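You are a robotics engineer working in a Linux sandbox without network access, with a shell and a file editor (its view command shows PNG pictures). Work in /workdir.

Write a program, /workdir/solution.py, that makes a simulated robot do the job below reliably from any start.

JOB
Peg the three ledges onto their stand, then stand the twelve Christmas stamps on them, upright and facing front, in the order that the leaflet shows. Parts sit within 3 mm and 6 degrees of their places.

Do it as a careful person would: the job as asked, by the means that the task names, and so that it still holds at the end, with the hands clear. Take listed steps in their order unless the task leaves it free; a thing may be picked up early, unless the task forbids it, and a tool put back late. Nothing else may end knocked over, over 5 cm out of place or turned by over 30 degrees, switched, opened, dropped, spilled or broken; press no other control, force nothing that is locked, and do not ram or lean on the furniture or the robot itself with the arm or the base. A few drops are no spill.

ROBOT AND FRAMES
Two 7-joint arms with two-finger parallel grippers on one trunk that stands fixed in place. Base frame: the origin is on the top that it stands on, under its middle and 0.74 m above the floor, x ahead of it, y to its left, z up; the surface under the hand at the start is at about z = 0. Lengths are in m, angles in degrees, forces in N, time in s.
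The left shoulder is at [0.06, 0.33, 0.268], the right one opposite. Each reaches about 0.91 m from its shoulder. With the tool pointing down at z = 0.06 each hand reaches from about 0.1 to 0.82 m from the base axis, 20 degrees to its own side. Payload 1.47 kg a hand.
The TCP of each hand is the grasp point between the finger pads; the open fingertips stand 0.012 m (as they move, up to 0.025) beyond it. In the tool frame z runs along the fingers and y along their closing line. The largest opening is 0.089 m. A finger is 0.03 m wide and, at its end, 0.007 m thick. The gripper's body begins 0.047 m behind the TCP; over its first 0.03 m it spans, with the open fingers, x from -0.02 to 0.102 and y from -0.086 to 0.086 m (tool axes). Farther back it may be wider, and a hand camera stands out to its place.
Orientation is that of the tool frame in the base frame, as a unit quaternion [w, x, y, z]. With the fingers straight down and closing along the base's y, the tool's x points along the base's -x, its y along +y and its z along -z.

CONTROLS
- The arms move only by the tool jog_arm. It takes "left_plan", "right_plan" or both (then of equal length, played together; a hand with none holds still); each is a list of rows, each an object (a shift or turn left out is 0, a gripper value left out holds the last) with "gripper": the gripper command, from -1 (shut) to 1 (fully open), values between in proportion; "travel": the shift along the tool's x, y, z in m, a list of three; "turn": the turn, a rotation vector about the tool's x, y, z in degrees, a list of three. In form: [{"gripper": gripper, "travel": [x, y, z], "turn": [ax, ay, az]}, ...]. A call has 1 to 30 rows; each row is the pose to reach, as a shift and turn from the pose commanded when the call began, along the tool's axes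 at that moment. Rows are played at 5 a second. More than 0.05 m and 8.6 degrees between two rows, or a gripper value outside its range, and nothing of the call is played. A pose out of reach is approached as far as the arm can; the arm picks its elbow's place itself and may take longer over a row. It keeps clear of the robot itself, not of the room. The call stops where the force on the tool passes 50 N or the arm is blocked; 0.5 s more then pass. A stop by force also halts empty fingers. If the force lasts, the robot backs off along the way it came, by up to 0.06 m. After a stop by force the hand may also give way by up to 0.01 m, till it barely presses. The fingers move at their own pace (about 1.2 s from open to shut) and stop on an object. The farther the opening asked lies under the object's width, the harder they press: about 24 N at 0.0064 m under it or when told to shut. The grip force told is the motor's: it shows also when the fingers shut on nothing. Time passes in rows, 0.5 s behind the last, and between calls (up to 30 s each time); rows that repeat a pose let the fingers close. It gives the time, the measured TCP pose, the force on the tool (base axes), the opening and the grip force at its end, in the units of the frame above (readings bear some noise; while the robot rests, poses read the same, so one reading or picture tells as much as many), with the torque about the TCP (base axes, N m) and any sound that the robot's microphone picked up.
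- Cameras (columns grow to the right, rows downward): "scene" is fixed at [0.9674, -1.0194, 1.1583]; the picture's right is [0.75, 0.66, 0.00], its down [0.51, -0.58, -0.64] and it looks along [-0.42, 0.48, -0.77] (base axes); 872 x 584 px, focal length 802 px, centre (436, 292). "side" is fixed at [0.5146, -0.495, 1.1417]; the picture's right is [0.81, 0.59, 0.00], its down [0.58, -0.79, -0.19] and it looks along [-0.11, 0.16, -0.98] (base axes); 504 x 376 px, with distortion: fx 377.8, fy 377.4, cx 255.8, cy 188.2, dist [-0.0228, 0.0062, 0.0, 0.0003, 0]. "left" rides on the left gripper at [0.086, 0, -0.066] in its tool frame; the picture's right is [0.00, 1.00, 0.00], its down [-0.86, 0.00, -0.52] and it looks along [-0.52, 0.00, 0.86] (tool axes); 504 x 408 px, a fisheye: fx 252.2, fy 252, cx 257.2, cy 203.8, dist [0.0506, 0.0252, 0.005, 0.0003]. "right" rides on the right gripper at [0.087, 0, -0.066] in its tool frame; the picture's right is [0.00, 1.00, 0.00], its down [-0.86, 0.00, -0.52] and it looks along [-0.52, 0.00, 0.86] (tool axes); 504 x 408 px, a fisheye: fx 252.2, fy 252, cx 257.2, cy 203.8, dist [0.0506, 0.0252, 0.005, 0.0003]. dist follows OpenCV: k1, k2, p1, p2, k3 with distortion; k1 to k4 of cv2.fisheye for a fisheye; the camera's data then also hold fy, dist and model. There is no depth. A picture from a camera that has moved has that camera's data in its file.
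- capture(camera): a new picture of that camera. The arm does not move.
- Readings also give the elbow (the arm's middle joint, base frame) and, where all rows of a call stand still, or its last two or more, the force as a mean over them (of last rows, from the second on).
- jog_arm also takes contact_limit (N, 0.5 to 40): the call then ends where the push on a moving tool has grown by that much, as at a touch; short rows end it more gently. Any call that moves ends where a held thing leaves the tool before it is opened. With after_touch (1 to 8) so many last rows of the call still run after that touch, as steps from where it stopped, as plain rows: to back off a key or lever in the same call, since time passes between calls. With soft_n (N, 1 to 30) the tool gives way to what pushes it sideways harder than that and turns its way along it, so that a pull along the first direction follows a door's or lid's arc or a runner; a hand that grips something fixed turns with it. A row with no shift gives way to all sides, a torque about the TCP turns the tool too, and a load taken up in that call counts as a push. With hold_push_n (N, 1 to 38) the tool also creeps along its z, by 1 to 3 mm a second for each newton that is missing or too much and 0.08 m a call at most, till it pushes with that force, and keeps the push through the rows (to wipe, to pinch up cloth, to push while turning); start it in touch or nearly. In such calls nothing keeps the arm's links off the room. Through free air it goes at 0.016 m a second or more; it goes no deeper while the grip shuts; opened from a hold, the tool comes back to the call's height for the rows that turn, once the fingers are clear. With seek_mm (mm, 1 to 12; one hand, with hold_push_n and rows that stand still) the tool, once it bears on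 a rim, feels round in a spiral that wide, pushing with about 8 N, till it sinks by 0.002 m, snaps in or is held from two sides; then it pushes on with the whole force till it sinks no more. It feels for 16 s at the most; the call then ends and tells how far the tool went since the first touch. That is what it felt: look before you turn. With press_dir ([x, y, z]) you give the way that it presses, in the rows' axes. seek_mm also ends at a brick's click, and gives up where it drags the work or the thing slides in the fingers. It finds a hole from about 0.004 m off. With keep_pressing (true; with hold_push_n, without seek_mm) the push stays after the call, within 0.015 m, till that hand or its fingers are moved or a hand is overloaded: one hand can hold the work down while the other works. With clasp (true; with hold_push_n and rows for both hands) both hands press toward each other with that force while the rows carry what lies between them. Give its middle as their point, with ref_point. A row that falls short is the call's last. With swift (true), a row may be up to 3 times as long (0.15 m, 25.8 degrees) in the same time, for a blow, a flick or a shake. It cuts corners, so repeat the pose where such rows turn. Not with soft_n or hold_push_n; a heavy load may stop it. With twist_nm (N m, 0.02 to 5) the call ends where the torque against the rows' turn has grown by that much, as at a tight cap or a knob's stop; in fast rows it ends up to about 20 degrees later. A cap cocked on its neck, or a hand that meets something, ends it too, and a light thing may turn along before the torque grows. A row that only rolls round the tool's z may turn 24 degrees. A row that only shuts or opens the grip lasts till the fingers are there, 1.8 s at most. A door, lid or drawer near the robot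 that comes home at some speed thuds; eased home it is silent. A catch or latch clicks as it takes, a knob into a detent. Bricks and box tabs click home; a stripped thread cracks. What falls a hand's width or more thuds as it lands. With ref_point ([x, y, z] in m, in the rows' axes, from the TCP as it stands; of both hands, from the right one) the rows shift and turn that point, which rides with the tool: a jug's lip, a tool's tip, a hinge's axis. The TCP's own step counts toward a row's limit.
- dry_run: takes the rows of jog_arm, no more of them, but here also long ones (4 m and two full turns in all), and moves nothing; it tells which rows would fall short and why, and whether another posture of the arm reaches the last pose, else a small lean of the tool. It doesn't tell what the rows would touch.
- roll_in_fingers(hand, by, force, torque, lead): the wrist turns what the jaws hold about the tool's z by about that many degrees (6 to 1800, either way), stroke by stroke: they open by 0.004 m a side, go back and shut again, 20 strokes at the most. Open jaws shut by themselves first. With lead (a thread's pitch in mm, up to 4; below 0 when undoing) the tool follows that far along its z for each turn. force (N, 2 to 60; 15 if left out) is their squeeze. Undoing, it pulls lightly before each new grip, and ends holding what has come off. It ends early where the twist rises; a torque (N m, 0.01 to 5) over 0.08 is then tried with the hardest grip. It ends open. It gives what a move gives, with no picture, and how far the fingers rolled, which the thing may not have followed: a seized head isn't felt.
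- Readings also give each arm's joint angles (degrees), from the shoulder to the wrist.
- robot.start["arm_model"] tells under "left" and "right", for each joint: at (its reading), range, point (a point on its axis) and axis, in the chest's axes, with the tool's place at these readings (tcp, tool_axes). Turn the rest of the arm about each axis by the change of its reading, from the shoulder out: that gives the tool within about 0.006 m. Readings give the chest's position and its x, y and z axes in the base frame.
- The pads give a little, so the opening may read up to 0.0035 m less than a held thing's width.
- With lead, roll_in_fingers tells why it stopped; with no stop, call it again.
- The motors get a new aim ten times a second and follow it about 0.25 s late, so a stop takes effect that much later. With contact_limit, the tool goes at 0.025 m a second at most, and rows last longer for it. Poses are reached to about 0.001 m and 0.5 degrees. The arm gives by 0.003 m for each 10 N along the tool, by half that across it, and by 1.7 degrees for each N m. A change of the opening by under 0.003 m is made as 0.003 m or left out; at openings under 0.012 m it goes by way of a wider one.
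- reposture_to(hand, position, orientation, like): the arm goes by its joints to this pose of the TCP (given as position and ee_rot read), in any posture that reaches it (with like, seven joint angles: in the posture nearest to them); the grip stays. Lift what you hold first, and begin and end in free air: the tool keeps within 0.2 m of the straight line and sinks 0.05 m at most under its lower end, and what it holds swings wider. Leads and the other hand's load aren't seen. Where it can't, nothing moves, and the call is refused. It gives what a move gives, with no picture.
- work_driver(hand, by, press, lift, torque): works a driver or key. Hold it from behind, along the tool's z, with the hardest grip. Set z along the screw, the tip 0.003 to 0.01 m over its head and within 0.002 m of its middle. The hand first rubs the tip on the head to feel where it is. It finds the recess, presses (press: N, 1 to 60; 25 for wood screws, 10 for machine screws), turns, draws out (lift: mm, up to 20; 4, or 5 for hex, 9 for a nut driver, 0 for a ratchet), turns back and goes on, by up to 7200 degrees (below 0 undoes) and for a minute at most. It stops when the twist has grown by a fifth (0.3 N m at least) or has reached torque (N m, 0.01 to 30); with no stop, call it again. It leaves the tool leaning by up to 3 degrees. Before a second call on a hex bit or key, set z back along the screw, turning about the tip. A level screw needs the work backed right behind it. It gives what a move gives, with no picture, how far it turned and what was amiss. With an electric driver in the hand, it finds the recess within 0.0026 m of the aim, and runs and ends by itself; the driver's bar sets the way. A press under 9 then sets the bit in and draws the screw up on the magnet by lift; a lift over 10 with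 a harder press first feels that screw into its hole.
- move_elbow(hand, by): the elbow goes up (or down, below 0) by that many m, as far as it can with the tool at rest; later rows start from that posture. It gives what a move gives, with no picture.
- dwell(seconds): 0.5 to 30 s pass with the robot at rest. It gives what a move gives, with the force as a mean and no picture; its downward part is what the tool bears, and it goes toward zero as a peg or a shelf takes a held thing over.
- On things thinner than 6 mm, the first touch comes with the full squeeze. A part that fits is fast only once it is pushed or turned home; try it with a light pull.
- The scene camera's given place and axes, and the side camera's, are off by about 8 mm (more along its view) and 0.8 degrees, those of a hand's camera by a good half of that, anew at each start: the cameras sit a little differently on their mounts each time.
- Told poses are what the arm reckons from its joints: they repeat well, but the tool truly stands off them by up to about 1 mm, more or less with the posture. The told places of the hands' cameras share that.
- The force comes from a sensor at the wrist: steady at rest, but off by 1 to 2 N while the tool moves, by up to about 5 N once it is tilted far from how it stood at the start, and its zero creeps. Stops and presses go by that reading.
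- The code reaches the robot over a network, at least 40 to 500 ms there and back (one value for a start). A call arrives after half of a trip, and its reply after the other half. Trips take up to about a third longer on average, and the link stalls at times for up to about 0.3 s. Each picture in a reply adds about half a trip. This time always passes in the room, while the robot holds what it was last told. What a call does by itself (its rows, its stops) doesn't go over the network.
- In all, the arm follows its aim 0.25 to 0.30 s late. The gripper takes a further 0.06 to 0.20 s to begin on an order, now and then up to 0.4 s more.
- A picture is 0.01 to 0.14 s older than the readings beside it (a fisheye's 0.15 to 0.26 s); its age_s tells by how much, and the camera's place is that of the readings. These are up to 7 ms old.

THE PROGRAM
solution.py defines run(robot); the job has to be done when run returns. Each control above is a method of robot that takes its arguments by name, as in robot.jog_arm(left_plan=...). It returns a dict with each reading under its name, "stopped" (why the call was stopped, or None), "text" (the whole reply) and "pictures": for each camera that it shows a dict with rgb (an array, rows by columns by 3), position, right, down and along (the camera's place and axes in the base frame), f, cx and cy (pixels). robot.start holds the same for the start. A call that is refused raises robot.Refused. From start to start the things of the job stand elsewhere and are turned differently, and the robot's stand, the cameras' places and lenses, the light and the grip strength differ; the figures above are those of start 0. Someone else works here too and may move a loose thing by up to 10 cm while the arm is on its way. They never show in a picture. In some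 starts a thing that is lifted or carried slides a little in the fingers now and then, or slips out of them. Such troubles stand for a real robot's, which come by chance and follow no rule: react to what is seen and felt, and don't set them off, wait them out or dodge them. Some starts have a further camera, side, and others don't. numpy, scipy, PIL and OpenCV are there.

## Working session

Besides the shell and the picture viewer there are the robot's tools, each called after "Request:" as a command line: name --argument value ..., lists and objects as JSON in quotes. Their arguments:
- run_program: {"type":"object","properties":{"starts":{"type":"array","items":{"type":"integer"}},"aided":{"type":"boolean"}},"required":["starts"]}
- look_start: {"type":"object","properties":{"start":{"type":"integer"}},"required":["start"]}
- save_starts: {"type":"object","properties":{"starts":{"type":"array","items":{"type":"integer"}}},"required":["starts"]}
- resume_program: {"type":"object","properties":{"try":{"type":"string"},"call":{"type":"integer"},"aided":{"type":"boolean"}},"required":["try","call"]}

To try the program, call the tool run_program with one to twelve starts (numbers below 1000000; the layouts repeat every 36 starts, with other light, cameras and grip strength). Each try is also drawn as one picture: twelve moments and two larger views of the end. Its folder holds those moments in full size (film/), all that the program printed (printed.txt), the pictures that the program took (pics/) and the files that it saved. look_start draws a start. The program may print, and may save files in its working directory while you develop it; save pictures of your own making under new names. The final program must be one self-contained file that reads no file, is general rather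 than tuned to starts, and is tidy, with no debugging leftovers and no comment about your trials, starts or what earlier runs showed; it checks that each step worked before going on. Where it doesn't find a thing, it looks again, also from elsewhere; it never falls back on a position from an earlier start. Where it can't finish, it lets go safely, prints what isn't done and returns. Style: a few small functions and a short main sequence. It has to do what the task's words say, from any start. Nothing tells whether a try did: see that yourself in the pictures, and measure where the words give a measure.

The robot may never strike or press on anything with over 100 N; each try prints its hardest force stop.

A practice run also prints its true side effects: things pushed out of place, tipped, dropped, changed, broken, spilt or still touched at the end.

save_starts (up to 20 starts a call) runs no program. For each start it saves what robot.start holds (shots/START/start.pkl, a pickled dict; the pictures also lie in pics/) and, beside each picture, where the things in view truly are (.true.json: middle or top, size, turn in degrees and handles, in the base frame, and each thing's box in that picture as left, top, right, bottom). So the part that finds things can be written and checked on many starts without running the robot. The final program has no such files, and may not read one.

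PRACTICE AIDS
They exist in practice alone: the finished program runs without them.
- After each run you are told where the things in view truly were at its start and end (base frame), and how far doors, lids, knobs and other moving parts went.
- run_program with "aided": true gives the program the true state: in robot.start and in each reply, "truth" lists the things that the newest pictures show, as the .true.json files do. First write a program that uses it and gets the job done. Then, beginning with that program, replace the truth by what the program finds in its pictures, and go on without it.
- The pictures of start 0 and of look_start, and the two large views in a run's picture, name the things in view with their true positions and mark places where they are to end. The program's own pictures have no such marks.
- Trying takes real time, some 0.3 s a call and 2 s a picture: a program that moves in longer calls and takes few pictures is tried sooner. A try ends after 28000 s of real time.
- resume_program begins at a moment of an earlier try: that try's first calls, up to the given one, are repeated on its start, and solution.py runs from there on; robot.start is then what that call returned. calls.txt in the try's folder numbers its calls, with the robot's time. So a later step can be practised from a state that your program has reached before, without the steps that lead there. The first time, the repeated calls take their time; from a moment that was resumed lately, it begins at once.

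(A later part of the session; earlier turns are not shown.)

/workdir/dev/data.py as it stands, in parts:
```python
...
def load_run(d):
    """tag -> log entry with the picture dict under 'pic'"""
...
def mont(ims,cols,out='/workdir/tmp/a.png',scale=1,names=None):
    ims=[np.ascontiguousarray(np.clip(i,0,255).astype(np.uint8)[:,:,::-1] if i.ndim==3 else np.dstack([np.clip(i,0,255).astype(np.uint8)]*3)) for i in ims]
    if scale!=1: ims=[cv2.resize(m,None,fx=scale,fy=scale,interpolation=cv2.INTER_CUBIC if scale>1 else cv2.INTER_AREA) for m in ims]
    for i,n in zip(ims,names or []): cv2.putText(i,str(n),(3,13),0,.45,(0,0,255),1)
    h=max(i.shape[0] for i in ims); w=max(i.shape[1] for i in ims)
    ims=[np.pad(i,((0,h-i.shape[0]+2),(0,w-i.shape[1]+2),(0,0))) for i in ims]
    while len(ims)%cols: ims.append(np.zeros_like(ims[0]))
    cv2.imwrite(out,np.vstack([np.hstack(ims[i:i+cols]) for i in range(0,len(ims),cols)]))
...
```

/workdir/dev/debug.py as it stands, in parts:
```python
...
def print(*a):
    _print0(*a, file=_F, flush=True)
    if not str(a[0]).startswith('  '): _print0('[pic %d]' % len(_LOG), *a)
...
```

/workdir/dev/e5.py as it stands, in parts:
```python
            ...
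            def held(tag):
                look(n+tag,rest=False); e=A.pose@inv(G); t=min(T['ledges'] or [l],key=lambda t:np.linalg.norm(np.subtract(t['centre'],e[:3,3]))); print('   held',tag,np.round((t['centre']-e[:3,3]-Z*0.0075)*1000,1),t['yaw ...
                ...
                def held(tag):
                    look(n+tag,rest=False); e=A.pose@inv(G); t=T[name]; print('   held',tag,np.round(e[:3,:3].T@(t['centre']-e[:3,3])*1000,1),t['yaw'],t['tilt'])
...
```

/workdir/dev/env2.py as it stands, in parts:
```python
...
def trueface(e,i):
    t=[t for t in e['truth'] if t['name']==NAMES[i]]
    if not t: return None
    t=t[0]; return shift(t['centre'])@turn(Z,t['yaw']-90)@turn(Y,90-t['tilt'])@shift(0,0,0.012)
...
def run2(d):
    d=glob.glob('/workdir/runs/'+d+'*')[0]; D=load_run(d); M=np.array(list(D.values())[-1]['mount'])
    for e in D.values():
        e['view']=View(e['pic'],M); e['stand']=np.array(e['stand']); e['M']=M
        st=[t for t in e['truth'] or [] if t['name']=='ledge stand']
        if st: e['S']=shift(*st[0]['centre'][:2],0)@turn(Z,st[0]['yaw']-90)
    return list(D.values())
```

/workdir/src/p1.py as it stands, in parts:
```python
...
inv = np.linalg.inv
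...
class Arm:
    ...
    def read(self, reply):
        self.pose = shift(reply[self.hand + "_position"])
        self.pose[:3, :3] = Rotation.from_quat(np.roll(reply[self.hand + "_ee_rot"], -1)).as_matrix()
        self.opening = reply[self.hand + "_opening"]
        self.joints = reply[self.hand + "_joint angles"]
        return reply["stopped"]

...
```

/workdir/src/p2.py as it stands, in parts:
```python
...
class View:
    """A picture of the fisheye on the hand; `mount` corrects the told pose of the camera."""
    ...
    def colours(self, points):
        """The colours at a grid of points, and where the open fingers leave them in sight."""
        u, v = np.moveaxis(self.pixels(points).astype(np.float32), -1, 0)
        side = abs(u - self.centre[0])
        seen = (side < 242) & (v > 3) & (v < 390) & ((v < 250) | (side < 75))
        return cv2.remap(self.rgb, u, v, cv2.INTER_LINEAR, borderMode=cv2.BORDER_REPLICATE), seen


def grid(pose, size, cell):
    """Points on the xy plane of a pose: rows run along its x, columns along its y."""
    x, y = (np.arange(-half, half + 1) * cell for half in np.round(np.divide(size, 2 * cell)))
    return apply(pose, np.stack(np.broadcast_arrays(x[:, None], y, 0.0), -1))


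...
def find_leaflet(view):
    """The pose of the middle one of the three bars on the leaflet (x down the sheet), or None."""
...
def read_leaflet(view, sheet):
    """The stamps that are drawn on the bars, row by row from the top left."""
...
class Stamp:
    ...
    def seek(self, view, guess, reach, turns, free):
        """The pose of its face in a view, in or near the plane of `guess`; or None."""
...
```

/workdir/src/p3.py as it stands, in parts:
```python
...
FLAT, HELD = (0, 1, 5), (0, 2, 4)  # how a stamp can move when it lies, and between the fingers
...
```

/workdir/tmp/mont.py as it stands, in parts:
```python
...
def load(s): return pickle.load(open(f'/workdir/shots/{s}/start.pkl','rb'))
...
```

View /workdir/tmp/a.png

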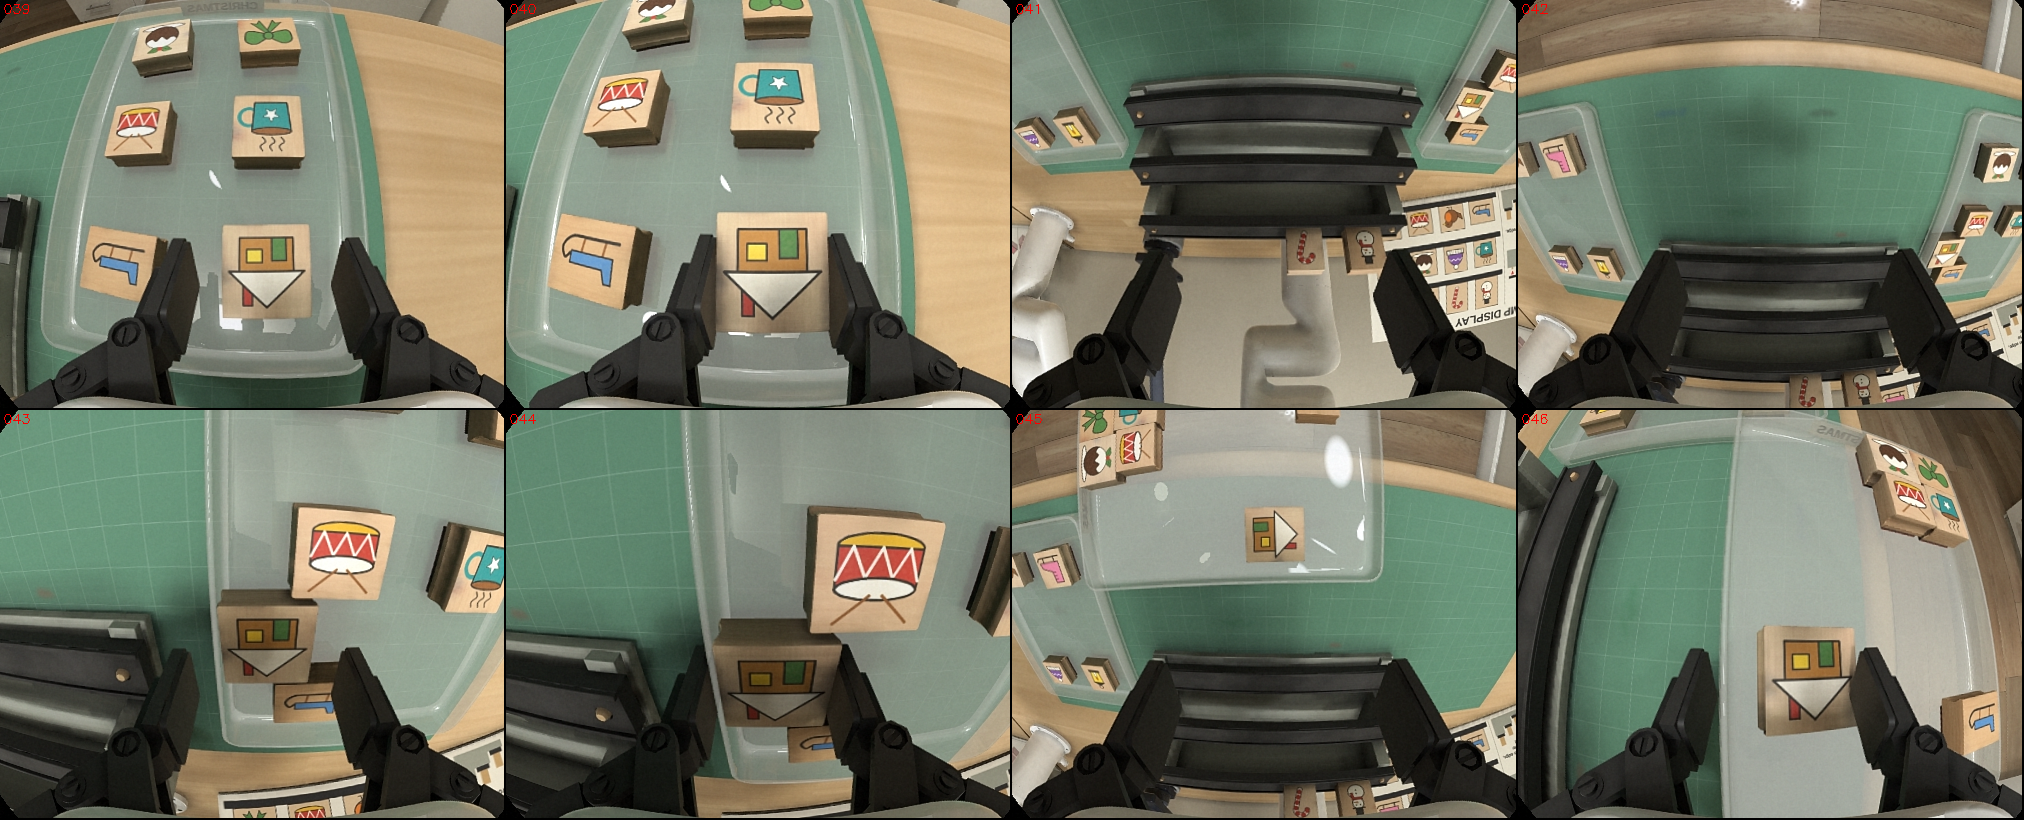

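```bash
cd /workdir && for s in 3 6 7; do echo == $s; grep -n "seek stamp [13] of row 1" runs/016_start$s/dbg.txt | head -12 | cut -c1-170; done; grep -B6 -A6 "no way there" runs/016_start3/dbg.txt | cut -c1-200; echo; grep -B12 -A3 "no clear way" runs/016_start4/dbg.txt | head -50 | cut -c1-200; grep -B8 -A22 "left the tool" runs/016_start4/dbg.txt | head -40 | cut -c1-200
```

```text
== 3
35:    seek stamp 1 of row 1 like 0.99 [ 1.53 43.06  0.    0.    0.   -6.39] err [ 0.93  1.04  0.    0.    0.   -0.49]
42:    seek stamp 3 of row 1 like 0.98 [-85.12 -43.75   0.     0.     0.     1.74] err [ 1.67 -0.24  0.    0.    0.    0.64]
172:    seek stamp 1 of row 1 like 0.96 [ 0.55  0.36  0.    0.    0.   -0.08] err [ 1.48  1.4   0.    0.    0.   -0.58]
177:    seek stamp 1 of row 1 like 0.92 [ 0.18  0.83  0.    0.    0.   -0.2 ] err [1.75 1.26 0.   0.   0.   0.22]
183:    seek stamp 1 of row 1 like 0.97 [ 0.19  0.   -0.32  0.   -0.19  0.  ] err [ 0.73  0.16 -0.48  0.   -0.4   0.14]
186:    seek stamp 1 of row 1 like 0.97 [ 0.22  0.   -0.8   0.   -0.03 -0.  ] err [ 1.26  0.46 -0.57  0.   -0.24  0.14]
200:    seek stamp 1 of row 1 like 0.68 None err 
218:    seek stamp 3 of row 1 like 0.98 [-84.77 -43.61   0.     0.     0.     1.61] err [ 2.02 -0.11  0.    0.    0.    0.51]
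233:    seek stamp 1 of row 1 like 0.68 None err 
268:    seek stamp 3 of row 1 like 0.94 [0.66 0.14 0.   0.   0.   0.29] err [2.68 0.03 0.   0.   0.   0.79]
273:    seek stamp 3 of row 1 like 0.91 [0.22 0.61 0.   0.   0.   0.18] err [ 2.9   0.59  0.    0.    0.   -0.03]
279:    seek stamp 3 of row 1 like 0.97 [ 0.23 -0.   -0.91 -0.   -0.36 -0.  ] err [ 1.52  0.38 -0.84 -0.3  -0.25  0.06]
== 6
35:    seek stamp 1 of row 1 like 0.97 [ 2.1  43.64  0.    0.    0.   -6.48] err [ 1.63 -0.07  0.    0.    0.    0.12]
171:    seek stamp 1 of row 1 like 0.94 [-0.23  0.37  0.    0.    0.   -0.38] err [ 1.4   0.31  0.    0.    0.   -0.27]
176:    seek stamp 1 of row 1 like 0.89 [-0.05  0.07  0.    0.    0.   -0.1 ] err [ 1.35  0.38  0.    0.    0.   -0.37]
182:    seek stamp 1 of row 1 like 0.96 [-0.35  0.    0.33 -0.    0.74  0.  ] err [ 0.52 -0.22 -0.22  0.09  0.43  0.09]
185:    seek stamp 1 of row 1 like 0.97 [ 0.03  0.   -0.78 -0.    1.25 -0.  ] err [ 0.91  0.18 -0.83  0.08  0.94  0.09]
199:    seek stamp 1 of row 1 like 0.64 None err 
233:    seek stamp 1 of row 1 like 0.62 None err 
297:    seek stamp 3 of row 1 like 0.18 None err 
330:    seek stamp 3 of row 1 like 0.18 None err 
630:    seek stamp 1 of row 1 like 0.62 None err 
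651:    seek stamp 1 of row 1 like 0.64 None err 
672:    seek stamp 3 of row 1 like 0.18 None err 
== 7
35:    seek stamp 1 of row 1 like 0.98 [ 0.84 43.2   0.    0.    0.   -6.89] err [ 1.04  0.85  0.    0.    0.   -0.19]
172:    seek stamp 1 of row 1 like 0.96 [-0.11 -0.16  0.    0.    0.    0.19] err [0.93 0.69 0.   0.   0.   0.  ]
177:    seek stamp 1 of row 1 like 0.93 [-0.02  0.48  0.    0.    0.    0.17] err [0.02 0.08 0.   0.   0.   0.18]
183:    seek stamp 1 of row 1 like 0.96 [-0.31 -0.   -0.7   0.    1.21 -0.  ] err [-0.15  0.   -0.58  0.44  1.1  -0.15]
186:    seek stamp 1 of row 1 like 0.94 [-0.09  0.   -1.12  0.    1.46  0.  ] err [ 0.47 -0.19 -1.3   0.44  1.35 -0.15]
200:    seek stamp 1 of row 1 like 0.73 None err 
233:    seek stamp 1 of row 1 like 0.73 None err 
297:    seek stamp 3 of row 1 like 0.21 None err 
330:    seek stamp 3 of row 1 like 0.22 None err 
630:    seek stamp 1 of row 1 like 0.72 None err 
651:    seek stamp 1 of row 1 like 0.70 None err 
672:    seek stamp 3 of row 1 like 0.22 None err 
  (277 t=494 jog_ stamp_is_on/glance_at_stand/look/go) [ 397.9 -315.1  239.9] F[-0.4, -0.5, 0.1] o=0.0888 q[  2  -2   0 116   1  94   2]  
  [pic 067 call 278] stamp_is_on/glance_at_stand/look
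    TRUTH pudding stamp [0.28, -0.28, 0.121] -> [0.279, -0.28, 0.106] 90.0 0
    search find_stand [ 0.   1.5 -0. ] score 0.85
    search find_stand [ 0.  -0.3  0.2] score 0.88
    STAND err [1.  1.  0.3]
stand_stamp stamp 4 of row 2: it found no way there; nothing moved
  (280 t=497 jog_ back_off/let_go/grip/go) [ 397.9 -315.1  239.9] F[-0.4, -0.5, 0.1] o=0.0888 q[  2  -2   0 116   1  94   2]  
  (281 t=499 jog_ back_off/let_go/go) [ 398.1 -315.2  300.2] F[-0.4, -0.8, 0.1] o=0.0888 q[  2  -3   0 108   1 104   2]  
  (282 t=500 repo stamp_is_on/glance_at_stand/look/travel/swing) [ 397.7 -315.3  239.6] F[-0.7, -0.4, 0.0] o=0.0888 q[  2  -2   0 116   1  94   2]  
  (283 t=501 jog_ stamp_is_on/glance_at_stand/look/go) [ 397.7 -315.2  240.1] F[-0.8, -0.5, 0.0] o=0.0888 q[  2  -2   0 116   1  94   2]  
  [pic 068 call 284] stamp_is_on/glance_at_stand/look
    search find_stand [ 0.   1.5 -0. ] score 0.84

    SETIN [ 0.1  -0.22 -0.6 ]
  (187 t=318 jog_ stand_stamp/let_go/grip/go) [ 257.5 -238.   164.3] F[0.1, 0.6, 0.0] o=0.0567 q[-29  -8  42 138  13  93   6]  
  (188 t=320 jog_ stand_stamp/let_go/go) [ 292.6 -237.7  200. ] F[0.1, 0.5, 0.0] o=0.0567 q[-30  -4  41 128  10  99   8]  
  (189 t=321 jog_ stand_stamp/go) [ 328.  -237.9  235.5] F[0.7, 0.6, 0.3] o=0.0567 q[-29   2  41 117   8 105  11]  
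  (190 t=323 repo stamp_is_on/glance_at_stand/look/travel/swing) [ 413.5 -274.8  240. ] F[0.2, 0.6, -0.1] o=0.0567 q[  4   2   3 112   3  94   6]  
  (191 t=325 jog_ stamp_is_on/glance_at_stand/look/go) [ 413.3 -274.4  239.8] F[0.4, 0.6, -0.1] o=0.0889 q[  4   2   3 112   3  94   6]  
  [pic 046 call 192] stamp_is_on/glance_at_stand/look
    TRUTH cottage stamp [0.24, -0.238, 0.169] -> [0.24, -0.238, 0.154] 90.0 0
    search find_stand [ 1.5  0.  -0. ] score 0.88
    search find_stand [ 0.   0.6 -0.2] score 0.91
    STAND err [ 2.78  0.83 -0.4 ]
    seek stamp 1 of row 1 like 0.80 [ 1.5   0.56 -1.21  0.    0.   -0.  ] err [ 1.58  0.44 -1.31  0.2   0.   -0.  ]
stand_stamp stamp 4 of row 1: the hand has no clear way
  (193 t=327 jog_ back_off/let_go/grip/go) [ 413.3 -274.4  239.8] F[0.4, 0.6, 0.0] o=0.0889 q[  4   2   3 112   3  94   6]  
  (194 t=329 jog_ back_off/let_go/go) [ 413.4 -274.2  299.6] F[0.2, 0.3, 0.3] o=0.0889 q[  4   0   3 104   3 104   7]  
  (195 t=330 repo stamp_is_on/glance_at_stand/look/travel/swing) [ 413.  -274.1  239.8] F[0.0, 0.5, 0.1] o=0.0889 q[  4   2   3 112   3  94   6]  
--
  [pic 047 call 197] stamp_is_on/glance_at_stand/look
    search find_stand [ 1.5  0.  -0. ] score 0.88
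    search find_stand [ 0.   0.9 -0.1] score 0.91
    STAND err [ 2.78  1.13 -0.3 ]
    seek stamp 1 of row 1 like 0.79 [ 1.5   0.64 -0.93  0.    0.   -0.  ] err [ 1.58  0.52 -1.02  0.2   0.   -0.  ]
    seek stamp 4 of row 1 like 0.38 None err 
  (198 t=333 repo stand_stamp/hunt/look/travel/swing) [ 483.6 -297.8  199.2] F[0.2, 0.7, -0.1] o=0.0889 q[  2  -6   2 129   0  58   3]  
  (199 t=334 jog_ stand_stamp/hunt/look/go) [ 483.6 -297.7  200.2] F[0.0, 0.6, 0.3] o=0.0889 q[  2  -7   2 129   0  58   3]  
  [pic 048 call 200] stand_stamp/hunt/look
    seek stamp 4 of row 1 like 0.95 [-159.14  260.18    0.      0.      0.     -0.87] err [1.41 0.4  0.   0.   0.   0.23]
    seek stamp 3 of row 2 like 0.97 [   6.86 -266.35    0.      0.      0.      4.92] err [0.51 0.1  0.   0.   0.   0.02]
    seek stamp 4 of row 2 like 0.98 [ 14.54 257.37   0.     0.     0.     3.61] err [ 1.11 -0.17  0.    0.    0.   -0.29]
stand_stamp stamp 4 of row 1: the hand has no clear way
  (201 t=342 jog_ back_off/let_go/grip/go) [ 483.6 -297.7  200.1] F[0.2, 0.6, 0.2] o=0.0889 q[  2  -7   2 129   0  58   3]  
  (202 t=344 jog_ back_off/let_go/go) [ 483.2 -297.4  259.8] F[0.2, 0.4, 0.5] o=0.0889 q[  2 -10   2 122   0  68   3]  
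  (203 t=346 repo stamp_is_on/glance_at_stand/look/travel/swing) [ 413.3 -273.4  240. ] F[0.2, 0.4, 0.2] o=0.0889 q[  4   2   3 112   3  94   6]  
--
    search find_tray [-1.5  0.  -0. ] score 1.25
stand_stamp stamp 4 of row 3: it was not found
  (387 t=645 jog_ back_off/let_go/grip/go) [ 428.5 -578.9  160.4] F[1.2, 0.2, 0.3] o=0.0889 q[-35  -7  -2 140  16  36 -50]  
  (388 t=647 jog_ back_off/let_go/go) [ 429.  -578.7  220.8] F[1.2, 0.4, -0.1] o=0.0889 q[-36 -12  -2 135  12  46 -46]  
  (389 t=649 repo stamp_is_on/glance_at_stand/look/travel/swing) [ 412.7 -273.7  240.2] F[1.6, 0.3, 0.0] o=0.0889 q[ -2   1   9 112   3  94   6]  
  (390 t=650 jog_ stamp_is_on/glance_at_stand/look/go) [ 412.8 -274.2  240.1] F[1.5, 0.3, 0.0] o=0.0889 q[ -2   1   9 112   3  94   6]  
  [pic 091 call 391] stamp_is_on/glance_at_stand/look
    search find_stand [ 1.5  0.  -0. ] score 0.87
    search find_stand [ 0.   0.6 -0. ] score 0.90
    STAND err [ 2.78  0.83 -0.2 ]
    seek stamp 1 of row 1 like 0.80 [ 1.5   0.58 -0.92  0.    0.   -0.  ] err [ 1.58  0.46 -1.02  0.2   0.   -0.  ]
    seek stamp 4 of row 3 like 0.16 None err 
stand_stamp stamp 4 of row 1: the hand has no clear way
  (392 t=653 jog_ back_off/let_go/grip/go) [ 412.8 -274.2  240.1] F[1.6, 0.3, -0.2] o=0.0889 q[ -2   1   9 112   3  94   6]  
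  (393 t=655 jog_ back_off/let_go/go) [ 413.2 -274.5  299.8] F[1.3, 0.1, 0.1] o=0.0889 q[ -2   0   9 104   3 104   7]  
  (394 t=656 repo stamp_is_on/glance_at_stand/look/travel/swing) [ 413.3 -274.   239.4] F[1.3, 0.2, -0.1] o=0.0889 q[ -2   2   9 112   3  94   6]  
    seek stamp 4 of row 3 like 0.97 [-0.52 -0.5   0.    0.    0.    0.01] err [ 0.36 -0.51  0.    0.    0.    0.19]
  (363 t=592 jog_ stand_stamp/pick_stamp/go) [ 481.4 -651.8   64.3] F[1.1, 0.2, 0.6] o=0.0619 q[ -45   20   -1  128   90   34 -132]  
  (364 t=595 jog_ stand_stamp/pick_stamp/take/feel/go) [ 480.7 -652.2   40.2] F[1.1, 0.5, 0.5] o=0.0619 q[ -45   24   -1  127   94   34 -137]  
  (365 t=597 jog_ stand_stamp/pick_stamp/take/grip/go) [ 480.7 -652.2   40.2] F[1.0, 0.6, 0.8] o=0.0460 q[ -45   24   -1  127   94   34 -137]  
  [pic 086 call 366] stand_stamp/pick_stamp/look
    seek stamp 4 of row 3 like 0.94 [ 0.12 -0.46  0.    0.    0.    0.01] err [0.59 0.02 0.   0.   0.   0.2 ]
  (367 t=599 jog_ stand_stamp/carry/go) [ 480.8 -652.3   90.4] F[0.8, 0.6, 0.5] o=0.0460 q[ -44   16   -2  130   86   34 -127]  
  (368 t=600 jog_ stand_stamp/carry/go) [ 480.5 -652.2   90.3] F[0.8, 0.3, -0.3] o=0.0460 q[-24  19 -16 120  20  37 -61]  
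  (369 t=604 jog_ stand_stamp/carry/go) [ 463.2 -167.9   99.9] F[1.1, 0.1, 0.0] o=0.0307 q[ 16  21   2 110   7  73  15]  ['stopped in row 13 (right hand): the held thing left the tool; the commanded p
stand_stamp stamp 4 of row 3: stopped in row 13 (right hand): the held thing left the tool; the commanded pose is now the measured one
  (370 t=608 jog_ back_off/go) [ 480.6 -651.9   89.9] F[1.4, 0.4, 0.2] o=0.0000 q[-25  19 -15 120  20  37 -60]  
  (371 t=610 jog_ back_off/go) [ 480.2 -651.6   89.8] F[1.0, 0.4, 0.6] o=0.0000 q[ -48   16    2  130   86   33 -126]  
  (372 t=615 jog_ back_off/feel/go) [ 480.6 -651.9   39.3] F[1.3, 0.5, 0.6] o=0.0000 q[ -48   24    3  127   94   33 -136]  
  (373 t=616 jog_ back_off/let_go/grip/go) [ 480.6 -651.9   39.3] F[1.3, 0.5, 0.5] o=0.0099 q[ -48   24    3  127   94   33 -136]  
  (374 t=619 jog_ back_off/let_go/go) [ 480.6 -651.6  100. ] F[1.1, 0.2, 0.8] o=0.0099 q[ -47   14    2  130   84   33 -124]  
  (375 t=622 repo stamp_is_on/glance_at_stand/look/travel/swing) [ 413.  -274.1  240.7] F[1.1, 0.5, -0.1] o=0.0099 q[ -6   1  13 112   3  94   7]  
  (376 t=624 jog_ stamp_is_on/glance_at_stand/look/go) [ 413.  -274.2  240.4] F[1.1, 0.4, -0.1] o=0.0889 q[ -6   1  13 112   3  94   7]  
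  [pic 087 call 377] stamp_is_on/glance_at_stand/look
    TRUTH bow stamp [0.495, -0.651, 0.023] -> [0.465, -0.239, 0.028] 91.0 0
    search find_stand [ 1.5  0.  -0. ] score 0.87
    search find_stand [ 0.3  0.3 -0.1] score 0.89
    STAND err [ 3.08  0.53 -0.3 ]
    seek stamp 1 of row 1 like 0.80 [ 1.5   0.44 -0.9   0.    0.   -0.  ] err [ 1.58  0.32 -1.    0.2   0.   -0.  ]
    seek stamp 4 of row 3 like 0.13 None err 
  (378 t=626 repo stand_stamp/hunt/look/travel/swing) [ 483.4 -298.   200. ] F[1.1, 0.3, 0.1] o=0.0889 q[  4  -7   0 129   0  58   3]  
  (379 t=628 jog_ stand_stamp/hunt/look/go) [ 483.4 -298.   200. ] F[1.0, 0.3, 0.2] o=0.0889 q[  4  -7   0 129   0  58   3]  
  [pic 088 call 380] stand_stamp/hunt/look
    seek stamp 4 of row 1 like 0.94 [-159.17  260.37    0.      0.      0.     -0.98] err [1.38 0.59 0.   0.   0.   0.12]
  (381 t=632 repo stand_stamp/hunt/look/travel/swing) [418.1 -19.5 160.3] F[1.1, 0.2, 0.2] o=0.0889 q[ 21  -1  23 133 -16  38  55]  
  (382 t=634 jog_ stand_stamp/hunt/look/go) [418.  -19.6 160.1] F[1.2, 0.2, 0.2] o=0.0889 q[ 21  -1  23 133 -16  38  55]  
  [pic 089 call 383] stand_stamp/hunt/look
    search find_tray [-1.5  0.  -0. ] score 1.44
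```

```bash
cd /workdir && cat > tmp/b3.py <<'EOF'
exec(open('/workdir/dev/env2.py').read())
ims=[];names=[]
for d,ks in (('016_start3',(7,8,33,103)),('016_start6',(7,8,33,111)),('016_start7',(7,8,33,111)),('016_start4',(45,86,87,88))):
    E=run2(d)
    for k in ks: ims.append(E[k]['view'].rgb); names.append(d[4:]+' %d'%k)
mont(ims,4,names=names)
EOF
python tmp/b3.py
```

```text
(no output)
```

View /workdir/tmp/a.png

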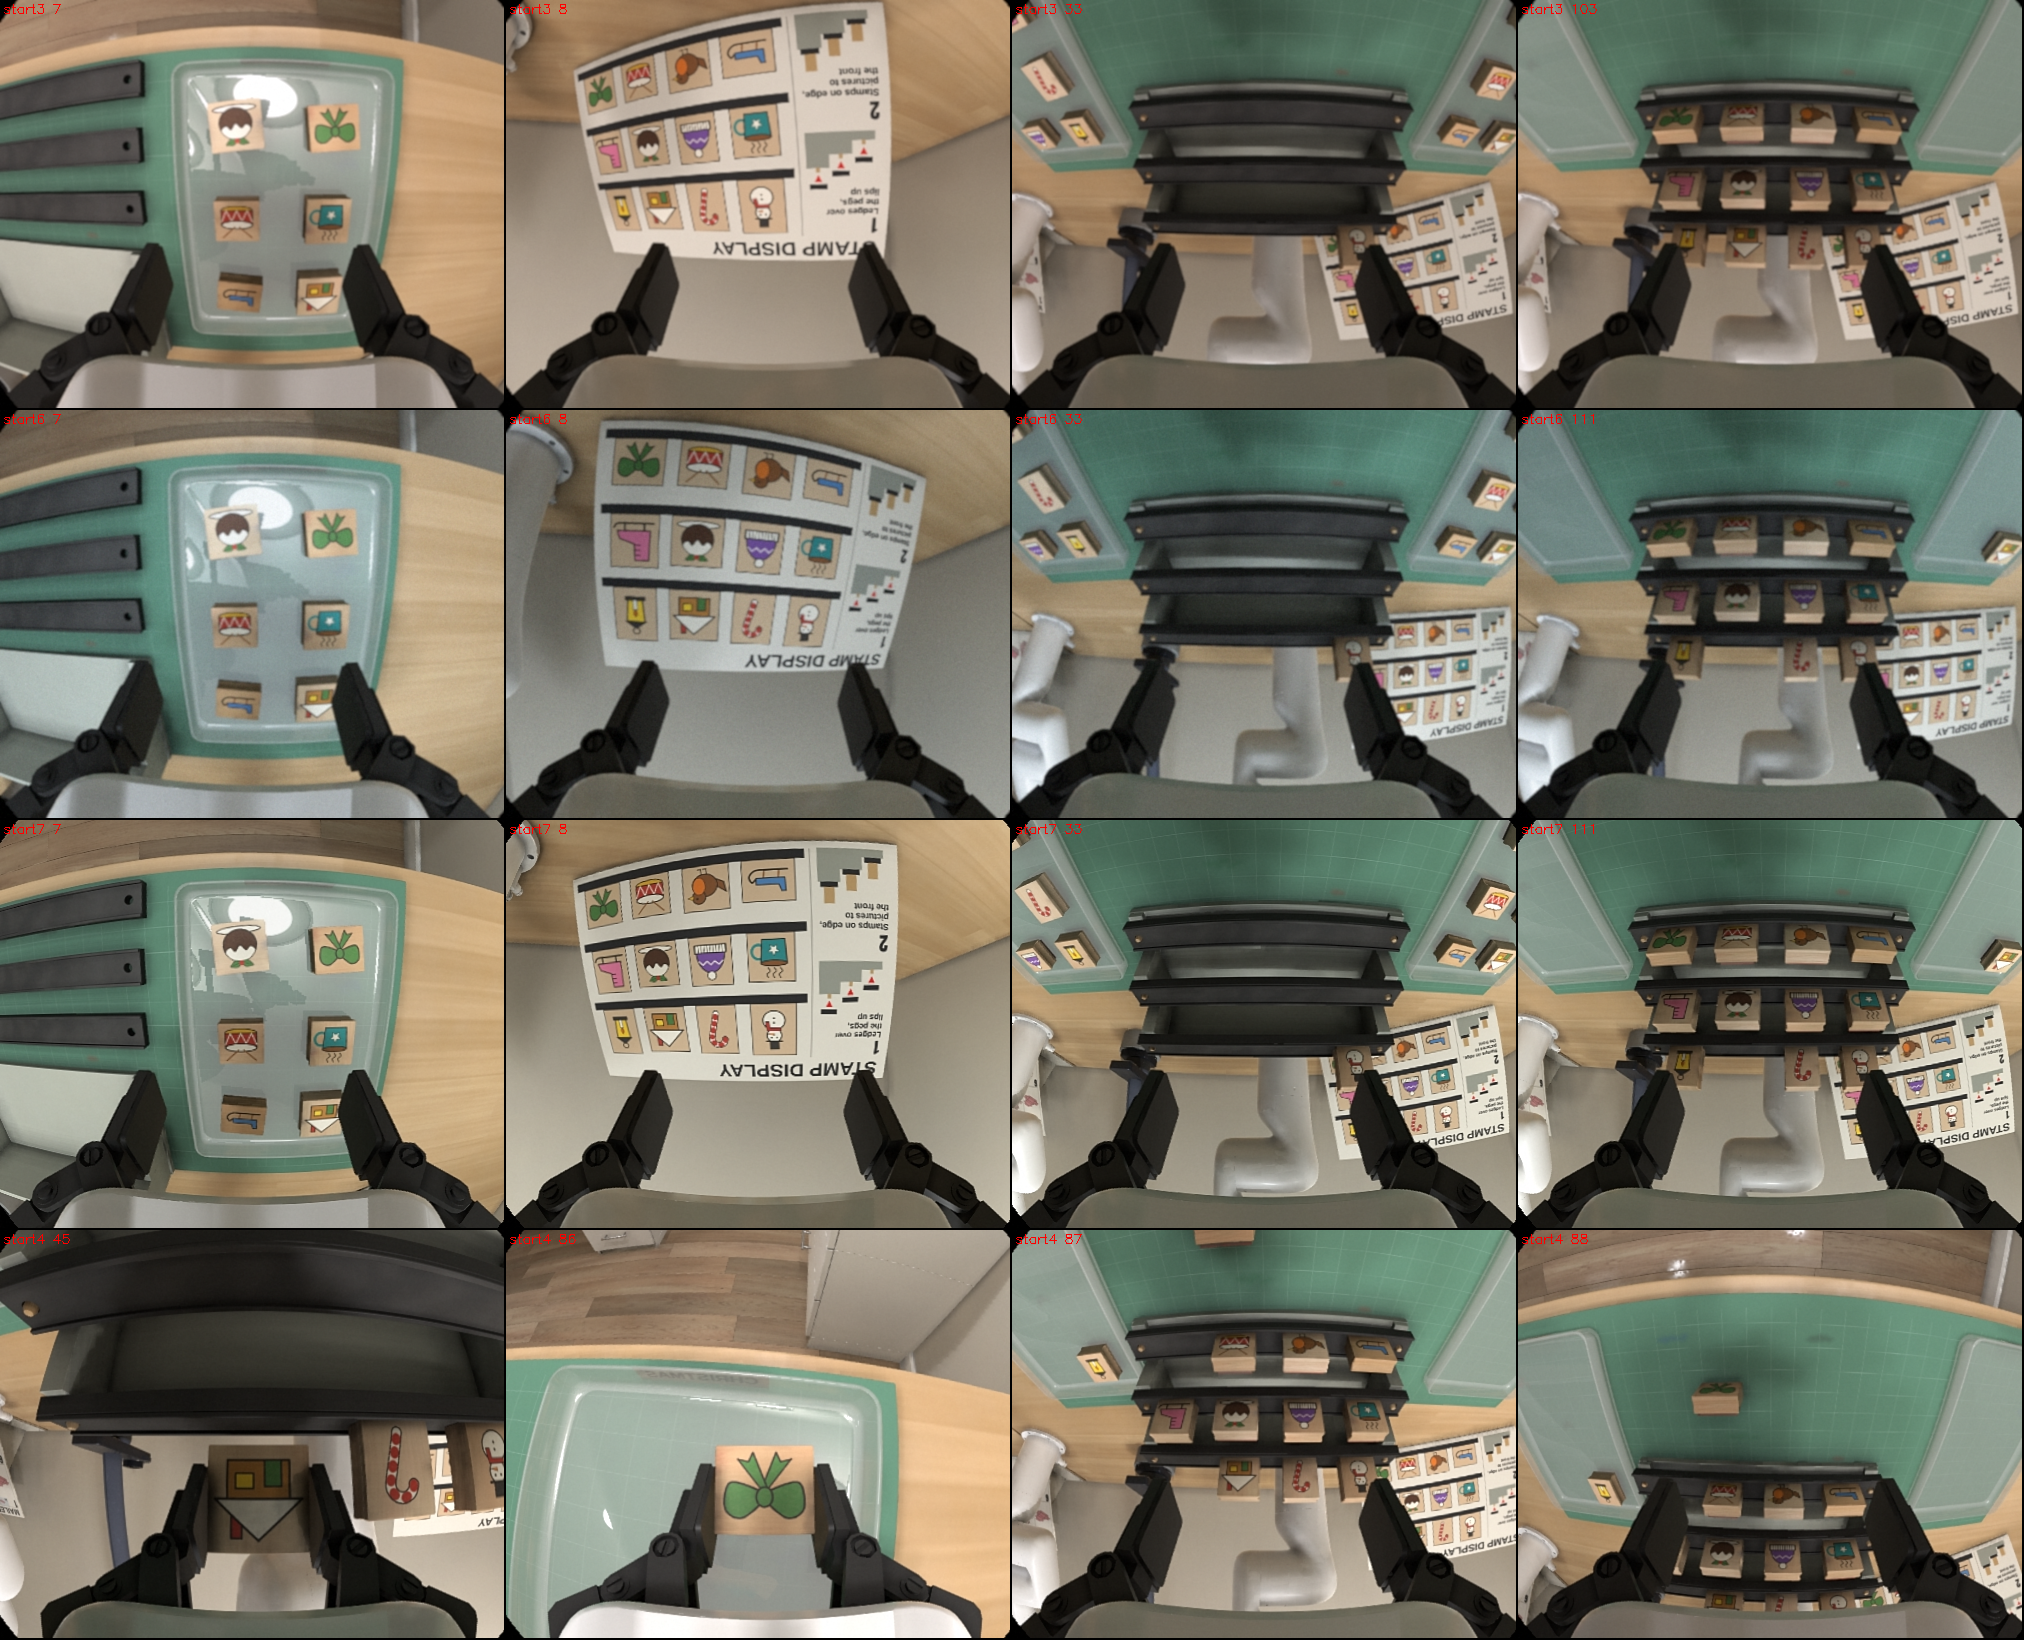

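```bash
cd /workdir && cat > dev/stat.py <<'EOF'
import sys,re,glob,numpy as np
np.set_printoptions(precision=1,suppress=True,linewidth=220)
num=lambda s:[float(x) for x in re.findall(r'-?\d+\.?\d*',s)]
for d in sorted(glob.glob('/workdir/runs/'+sys.argv[1]+'*')):
    L=open(d+'/dbg.txt').read().split('\n'); print('==',d[14:])
    S=np.array([num(l) for l in L if 'SETIN' in l]).reshape(-1,3); print('  setin z',S[:,2],' moved',[(i,tuple(s[:2].round(1).tolist())) for i,s in enumerate(S) if abs(s[:2]).max()>1.1])
    who=''
    for l in L:
        m=re.match(r'  \[pic (\d+) call \d+\] (.*)',l)
        if m: pic,who=m.groups()
        if 'seek' in l and who=='stand_stamp/look' and 'None' not in l:
            v=num(l.split('[')[1].split(']')[0]); 
            if abs(v[0])>1.5 or abs(v[2])>2.5 or abs(v[4])>4: print('  slide',pic,l.strip())
        if 'search shows' in l and who=='peg_ledge/look':
            pass
        if 'STAND err' in l and 'measure' in who: print('  st',np.array(num(l)),end='')
    print()
EOF
python dev/stat.py 016
```

```text
== 016_start1
  setin z [-0.3 -0.2 -0.6  0.4  0.1 -0.1 -0.1  0.5  0.2  0.  -0.3 -0.2 -0.3 -0.5 -0.6]  moved []
  st [-0.2 -0.5 -0.1]  st [ 0.1 -0.2 -0.1]  st [-0.2 -0.5 -0.1]  st [ 0.1 -0.5 -0.2]  slide 071 seek stamp 1 of row 3 like 0.95 [-0.04  0.    0.63 -0.   -8.81 -0.  ] err [-0.02 -1.75  0.56  0.33 -8.92 -0.08]
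  slide 081 seek stamp 3 of row 3 like 0.95 [ 0.01 -0.    0.09  0.   -6.64 -0.  ] err [ 0.21 -1.09  0.5   0.   -6.64 -0.13]

== 016_start10
  setin z [-0.2  0.1  0.  -0.6 -0.4 -0.9 -0.7 -0.6 -0.7 -1.  -0.9 -1.  -0.8 -1.1 -1.2]  moved []
  st [-0.5  0.1 -0.1]  st [ 0.1  0.1 -0.1]  st [-0.2 -0.5 -0.4]  st [ 0.4  0.4 -0. ]  slide 071 seek stamp 1 of row 3 like 0.95 [ 0.21  0.   -1.53 -0.   -4.9  -0.  ] err [ 0.76  0.31 -1.03 -0.07 -4.9  -0.04]

== 016_start11
  setin z [-0.3 -0.6 -0.1  0.1 -0.6 -0.6 -0.1  0.2 -0.2 -0.4 -0.3 -0.4 -0.6 -0.5 -0.7]  moved []
  st [ 0.2  0.2 -0. ]  st [ 0.5  0.2 -0.1]  st [-0.1  0.5  0.1]  st [ 0.2 -0.1  0.1]  slide 075 seek stamp 1 of row 3 like 0.96 [-0.31  0.   -0.56  0.   -7.59 -0.  ] err [ 0.5   0.3  -0.18 -0.26 -7.85 -0.05]

== 016_start12
  setin z [ 0.2 -0.6  0.  -0.9 -0.9 -0.7 -1.  -0.9 -1.3 -0.7 -1.3 -1.  -0.9 -1.4 -1.8]  moved []
  st [ 0.3  0.1 -0. ]  st [0.9 0.7 0.2]  st [0.7 0.4 0.1]  st [0.9 1.  0.1]  slide 046 seek stamp 4 of row 1 like 0.97 [ 7.58  0.   -2.54  0.   -4.76 -0.  ] err [ 0.6  -0.24  0.   -0.05 -0.59  0.13]
  slide 051 seek stamp 1 of row 2 like 0.98 [ 4.23  0.   -4.18 -0.   -4.78  0.  ] err [ 0.6  -0.63 -0.88 -0.08 -3.83  0.22]

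== 016_start13
  setin z [-0.1 -0.4 -0.1 -0.6 -0.8 -1.2 -0.7 -0.6 -0.9 -1.1 -1.1 -0.9 -1.1 -1.3 -1.8]  moved []
  st [0.6 0.2 0.3]  st [0.6 0.5 0.3]  st [0.9 0.2 0.3]  st [1.2 0.2 0.2]  slide 081 seek stamp 3 of row 3 like 0.97 [ 0.    0.   -1.12  0.   -6.46  0.  ] err [ 0.28 -0.25 -1.67 -0.08 -6.66  0.23]

== 016_start3
  setin z [-0.7  0.1  0.2 -0.6 -0.8 -1.5 -1.6 -0.6 -1.  -1.4 -0.9 -0.6 -1.3 -1.5 -1.1]  moved []
  st [0.7 0.1 0.1]  st [1.3 0.4 0.2]  st [ 0.7  0.1 -0. ]  st [ 1.  -0.2  0.1]
== 016_start4
  setin z [-0.3  0.5 -0.5 -0.5 -0.5 -0.6 -0.3 -0.4 -1.4 -1.1 -1.  -0.5 -1. ]  moved [(2, (-1.3, -0.2))]
  st [ 0.5  0.1 -0.3]  st [ 0.7 -1.3 -1.1]  st [ 0.7  0.2 -0.3]  st [ 1.3  0.2 -0.3]  st [ 1.6  0.2 -0.4]  st [ 1.3  0.2 -0.2]  slide 053 seek stamp 1 of row 2 like 0.97 [-0.25 -0.   -1.3   0.   -4.51 -0.  ] err [ 0.63 -0.37 -1.42  0.27 -4.45 -0.11]
  slide 072 seek stamp 1 of row 3 like 0.96 [ 0.17  0.   -1.02 -0.   -4.18 -0.  ] err [ 0.44  0.33 -0.45  0.1  -4.43  0.14]
  slide 077 seek stamp 2 of row 3 like 0.96 [ 0.33  0.   -3.36 -0.    1.99  0.  ] err [ 0.95  0.22 -0.48  0.08  1.68 -0.1 ]

== 016_start5
  setin z [-0.2 -0.1 -0.1 -0.9 -0.3 -1.2 -1.  -0.7 -0.6 -0.8 -1.  -1.1 -1.1 -1.3 -1. ]  moved []
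  st [ 0.6 -0.1 -0.1]  st [ 0.9 -0.3 -0.1]  st [-0.  -0.1 -0. ]  st [ 1.5  0.2 -0.1]  slide 076 seek stamp 1 of row 3 like 0.95 [ 0.07 -0.   -1.58 -0.   -4.79  0.  ] err [ 0.71 -0.6  -1.63 -0.11 -3.66  0.1 ]

== 016_start6
  setin z [ 0.4  0.1 -0.1 -0.9 -0.9 -0.5 -0.6 -0.6 -0.5 -0.7 -1.1 -0.9 -1.6 -1.5]  moved []
  st [ 0.1 -0.7  0.2]  st [ 0.4 -0.7  0.2]  st [-0.2 -0.4  0.2]  st [ 0.4 -0.4  0.2]  slide 073 seek stamp 4 of row 2 like 0.90 [-0.12 -1.5   1.01  0.   -6.8   0.  ] err [ 0.49 -0.72  1.56 -0.03 -6.56  0.16]
  slide 079 seek stamp 1 of row 3 like 0.95 [ 0.16  0.   -0.06 -0.   -5.33  0.  ] err [ 1.09 -0.56 -0.25  0.1  -4.44  0.23]

== 016_start7
  setin z [-0.5  0.1  0.1 -0.6 -0.7 -0.5 -0.1 -0.8 -0.9 -0.7 -0.5 -0.6 -0.6 -0.3]  moved []
  st [0.6 0.5 0.5]  st [1.2 0.5 0.4]  st [1.5 0.2 0.4]  st [ 1.6 -0.7  0.5]  slide 059 seek stamp 1 of row 2 like 0.96 [-0.19 -0.   -1.65 -0.   -4.26 -0.  ] err [ 0.13 -0.52 -1.88  0.38 -4.16  0.07]
  slide 088 seek stamp 3 of row 3 like 0.97 [ 0.29 -0.   -1.43  0.   -4.52  0.  ] err [ 0.8  -0.1  -1.11 -0.29 -4.57  0.14]

== 016_start8
  setin z [-0.4  0.  -0.2 -0.7 -0.3 -0.6 -1.3 -0.9 -0.4 -1.  -0.6 -0.8 -0.8 -1.2 -0.9]  moved [(11, (-2.4, 0.2))]
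  st [-0.4 -0.7 -0.2]  st [-0.1 -0.4 -0. ]  st [-0.7 -0.4 -0.1]  st [-0.1 -0.1 -0.1]  slide 075 seek stamp 1 of row 3 like 0.94 [-0.04 -0.   -0.97 -0.   -9.2   0.  ] err [ 0.48 -0.33 -1.44  0.12 -9.32 -0.19]
  slide 076 seek stamp 1 of row 3 like 0.93 [ 0.22  1.5  -1.38  0.   12.37  0.  ] err [ 3.75  0.71 -3.44  0.05 21.23 -0.02]
  slide 085 seek stamp 3 of row 3 like 0.90 [-0.02  0.   -0.92  0.   -6.49 -0.  ] err [ 0.55 -1.54 -0.97 -0.18 -6.65  0.1 ]

== 016_start9
  setin z [ 0.2  0.1  0.1  0.1  0.2 -0.1 -0.2 -0.1 -0.1]  moved []
  st [-0.5  0.4 -0. ]  st [0.1 0.4 0.1]  st [-1.1  0.1 -0.1]  st [0.1 0.4 0.1]
```

```bash
cd /workdir && python - <<'EOF'
import json
log=json.load(open('runs/009_start34/log.json'))
for e in log:
    if e['tag'] in ('S001_c','drop','drop2'): print(e['tag'],[round(r[3],3) for r in e['pose'][:3]],e['opening'],[ (t['centre'],t['yaw'],t['tilt']) for t in e['truth'] if 'snow' in t['name']])
EOF
grep -n -i "left the tool\|drop" runs/009_start34/printed.txt runs/009_start21/printed.txt | cut -c1-300 | head; grep -n "ledge stand" runs/016_start4/dbg.txt | cut -c1-200; grep -n -A12 "pic 01[0-3] call" runs/016_start4/dbg.txt | grep -v "look/" | cut -c1-160 | head -50
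```

```text
S001_c [0.26, -0.323, 0.196] 0.0 [([0.321, -0.315, 0.063], 67.0, 58)]
drop [0.26, -0.323, 0.196] 0.0 [([0.321, -0.315, 0.063], 67.0, 58)]
drop2 [0.435, -0.323, 0.2] 0.0 [([0.321, -0.315, 0.063], 67.0, 58)]
runs/009_start34/printed.txt:84:DROPPED ('snowman stamp', [0.321, -0.315, 0.063], 67.0, 58)
runs/009_start21/printed.txt:63:rise t=184.5 [ 0.5941 -0.3199  0.1461] err [0. 0. 0.] [ 0. -0. -0.] q [ 17  25  -2 102 -40  71 126] F [0.5, 0.4, -0.5] T [-0.08, 0.06, -0.05] o 0.0113 1.2 ['stopped in row 4 (right hand): the held thing left the tool; the commanded pose is now the measured one'] 
runs/009_start21/printed.txt:66:DROPPED
13:    TRUTH ledge stand [0.283, -0.303, 0.07] -> [0.292, -0.274, 0.07] 90.0 0
54:  [pic 010 call 34] survey/measure_stand/look
55-    search find_stand [-1.4  -6.03  1.  ] score 0.07
56-    search find_stand [ 2.7  -0.25  1.  ] score 0.08
57-    search find_stand [ 9.47 26.84 -1.  ] score 0.68
58-    search find_stand [ 0.   0.6 -0.4] score 0.76
59-    STAND err [ 0.52  0.1  -0.3 ]
62:  [pic 011 call 37] survey/measure_stand/glance_at_stand/look
63-    search find_stand [-4.39 -6.08  1.  ] score 0.20
64-    search find_stand [-1.2   0.28  0.8 ] score 0.24
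65-    search find_stand [ 9.94 26.67 -2.  ] score 0.91
66-    search find_stand [-0.3 -0.6 -0.2] score 0.93
67-    STAND err [ 0.67 -1.26 -1.1 ]
70:  [pic 012 call 40] survey/measure_stand/look
73:  [pic 013 call 43] survey/measure_stand/look
74-    search find_stand [-0.03  1.5   1.  ] score 0.74
75-    search find_stand [-0.  -0.  -0.2] score 0.78
76-    STAND err [ 0.67  0.24 -0.3 ]
79-  [pic 014 call 46] peg_ledge/pick_ledge/choose_ledge/look
80-    search find_ledges [-0.9 -0.9  0. ] score 0.76
81-    search find_ledges [-0.9 -1.2  0. ] score 0.79
82-    search find_ledges [-0.9 -0.9 -0. ] score 0.78
83-  (47 t=89 repo peg_ledge/pick_ledge/travel/swing) [ 412.1 -292.7  136.2] F[-0.7, 0.6, 0.4] o=0.0889 q[ 14  -1  13 138 -38  68 139]  
84-  (48 t=91 jog_ peg_ledge/pick_ledge/go) [ 412.6 -292.8   61.5] F[-0.5, 0.6, 0.2] o=0.0499 q[ 14  10  12 139 -45  60 149]  
85-  [pic 015 call 49] peg_ledge/pick_ledge/look
```

```bash
cd /workdir && cat > tmp/c0.py <<'EOF'
exec(open('/workdir/dev/env2.py').read())
import re
out=[]
for d in sorted(glob.glob('runs/016*'))+['runs/015_start34']:
    log=json.load(open(d+'/log.json')); E=list(load_run(d).values()); M=np.array(E[-1]['mount'])
    k=[i for i,e in enumerate(E) if 'read_order' in e['who']][-1]
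    v=View(E[k]['pic'],M); st=read_leaflet(v,find_leaflet(v))
    for i,e in enumerate(E[:-3]):
        if e['who']=='stand_stamp/pick_stamp/look' and E[i+1]['who']=='stand_stamp/look' and E[i+2]['who']=='stand_stamp/look':
            c=[(np.linalg.norm(trueface(e,j)[:3,3]-e['pose'][:3,3]),j) for j in range(12) if trueface(e,j) is not None]; j=min(c)[1]
            v0=View(e['pic'],M); P=st[j].seek(v0,trueface(e,j),0.005,[0],FLAT)
            out.append(dict(run=d[5:],j=j,size=st[j].size,pics=[x['pic'] for x in E[i:i+3]],M=M,P=P,poses=[x['pose'] for x in E[i:i+3]],true=[trueface(x,j) for x in E[i:i+3]],open=e['opening'],tag=e['tag']))
pickle.dump(out,open('tmp/held.pkl','wb')); print(len(out))
EOF
python tmp/c0.py; cat > tmp/c1.py <<'EOF'
exec(open('/workdir/dev/env2.py').read())
H=pickle.load(open('tmp/held.pkl','rb'))
ims=[]
sel=[h for h in H if h['j'] in (8,)][:8]
for k in range(3):
  for h in sel:
    v=View(h['pics'][k],h['M']); P=h['poses'][k]@inv(h['poses'][0])@h['P']; im=v.colours(grid(P,(0.06,0.07),0.0003))[0]
    hh,w=h['size']/0.0003/2; c=np.array(im.shape[:2])//2; im=im*(1.0 if k==0 else 1.6)
    cv2.rectangle(im,(int(c[1]-w+10),int(c[0]-hh+10)),(int(c[1]+w-10),int(c[0]+hh-10)),(255,0,0),1); ims.append(im)
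mont(ims,8)
EOF
python tmp/c1.py
```

```text
147
```

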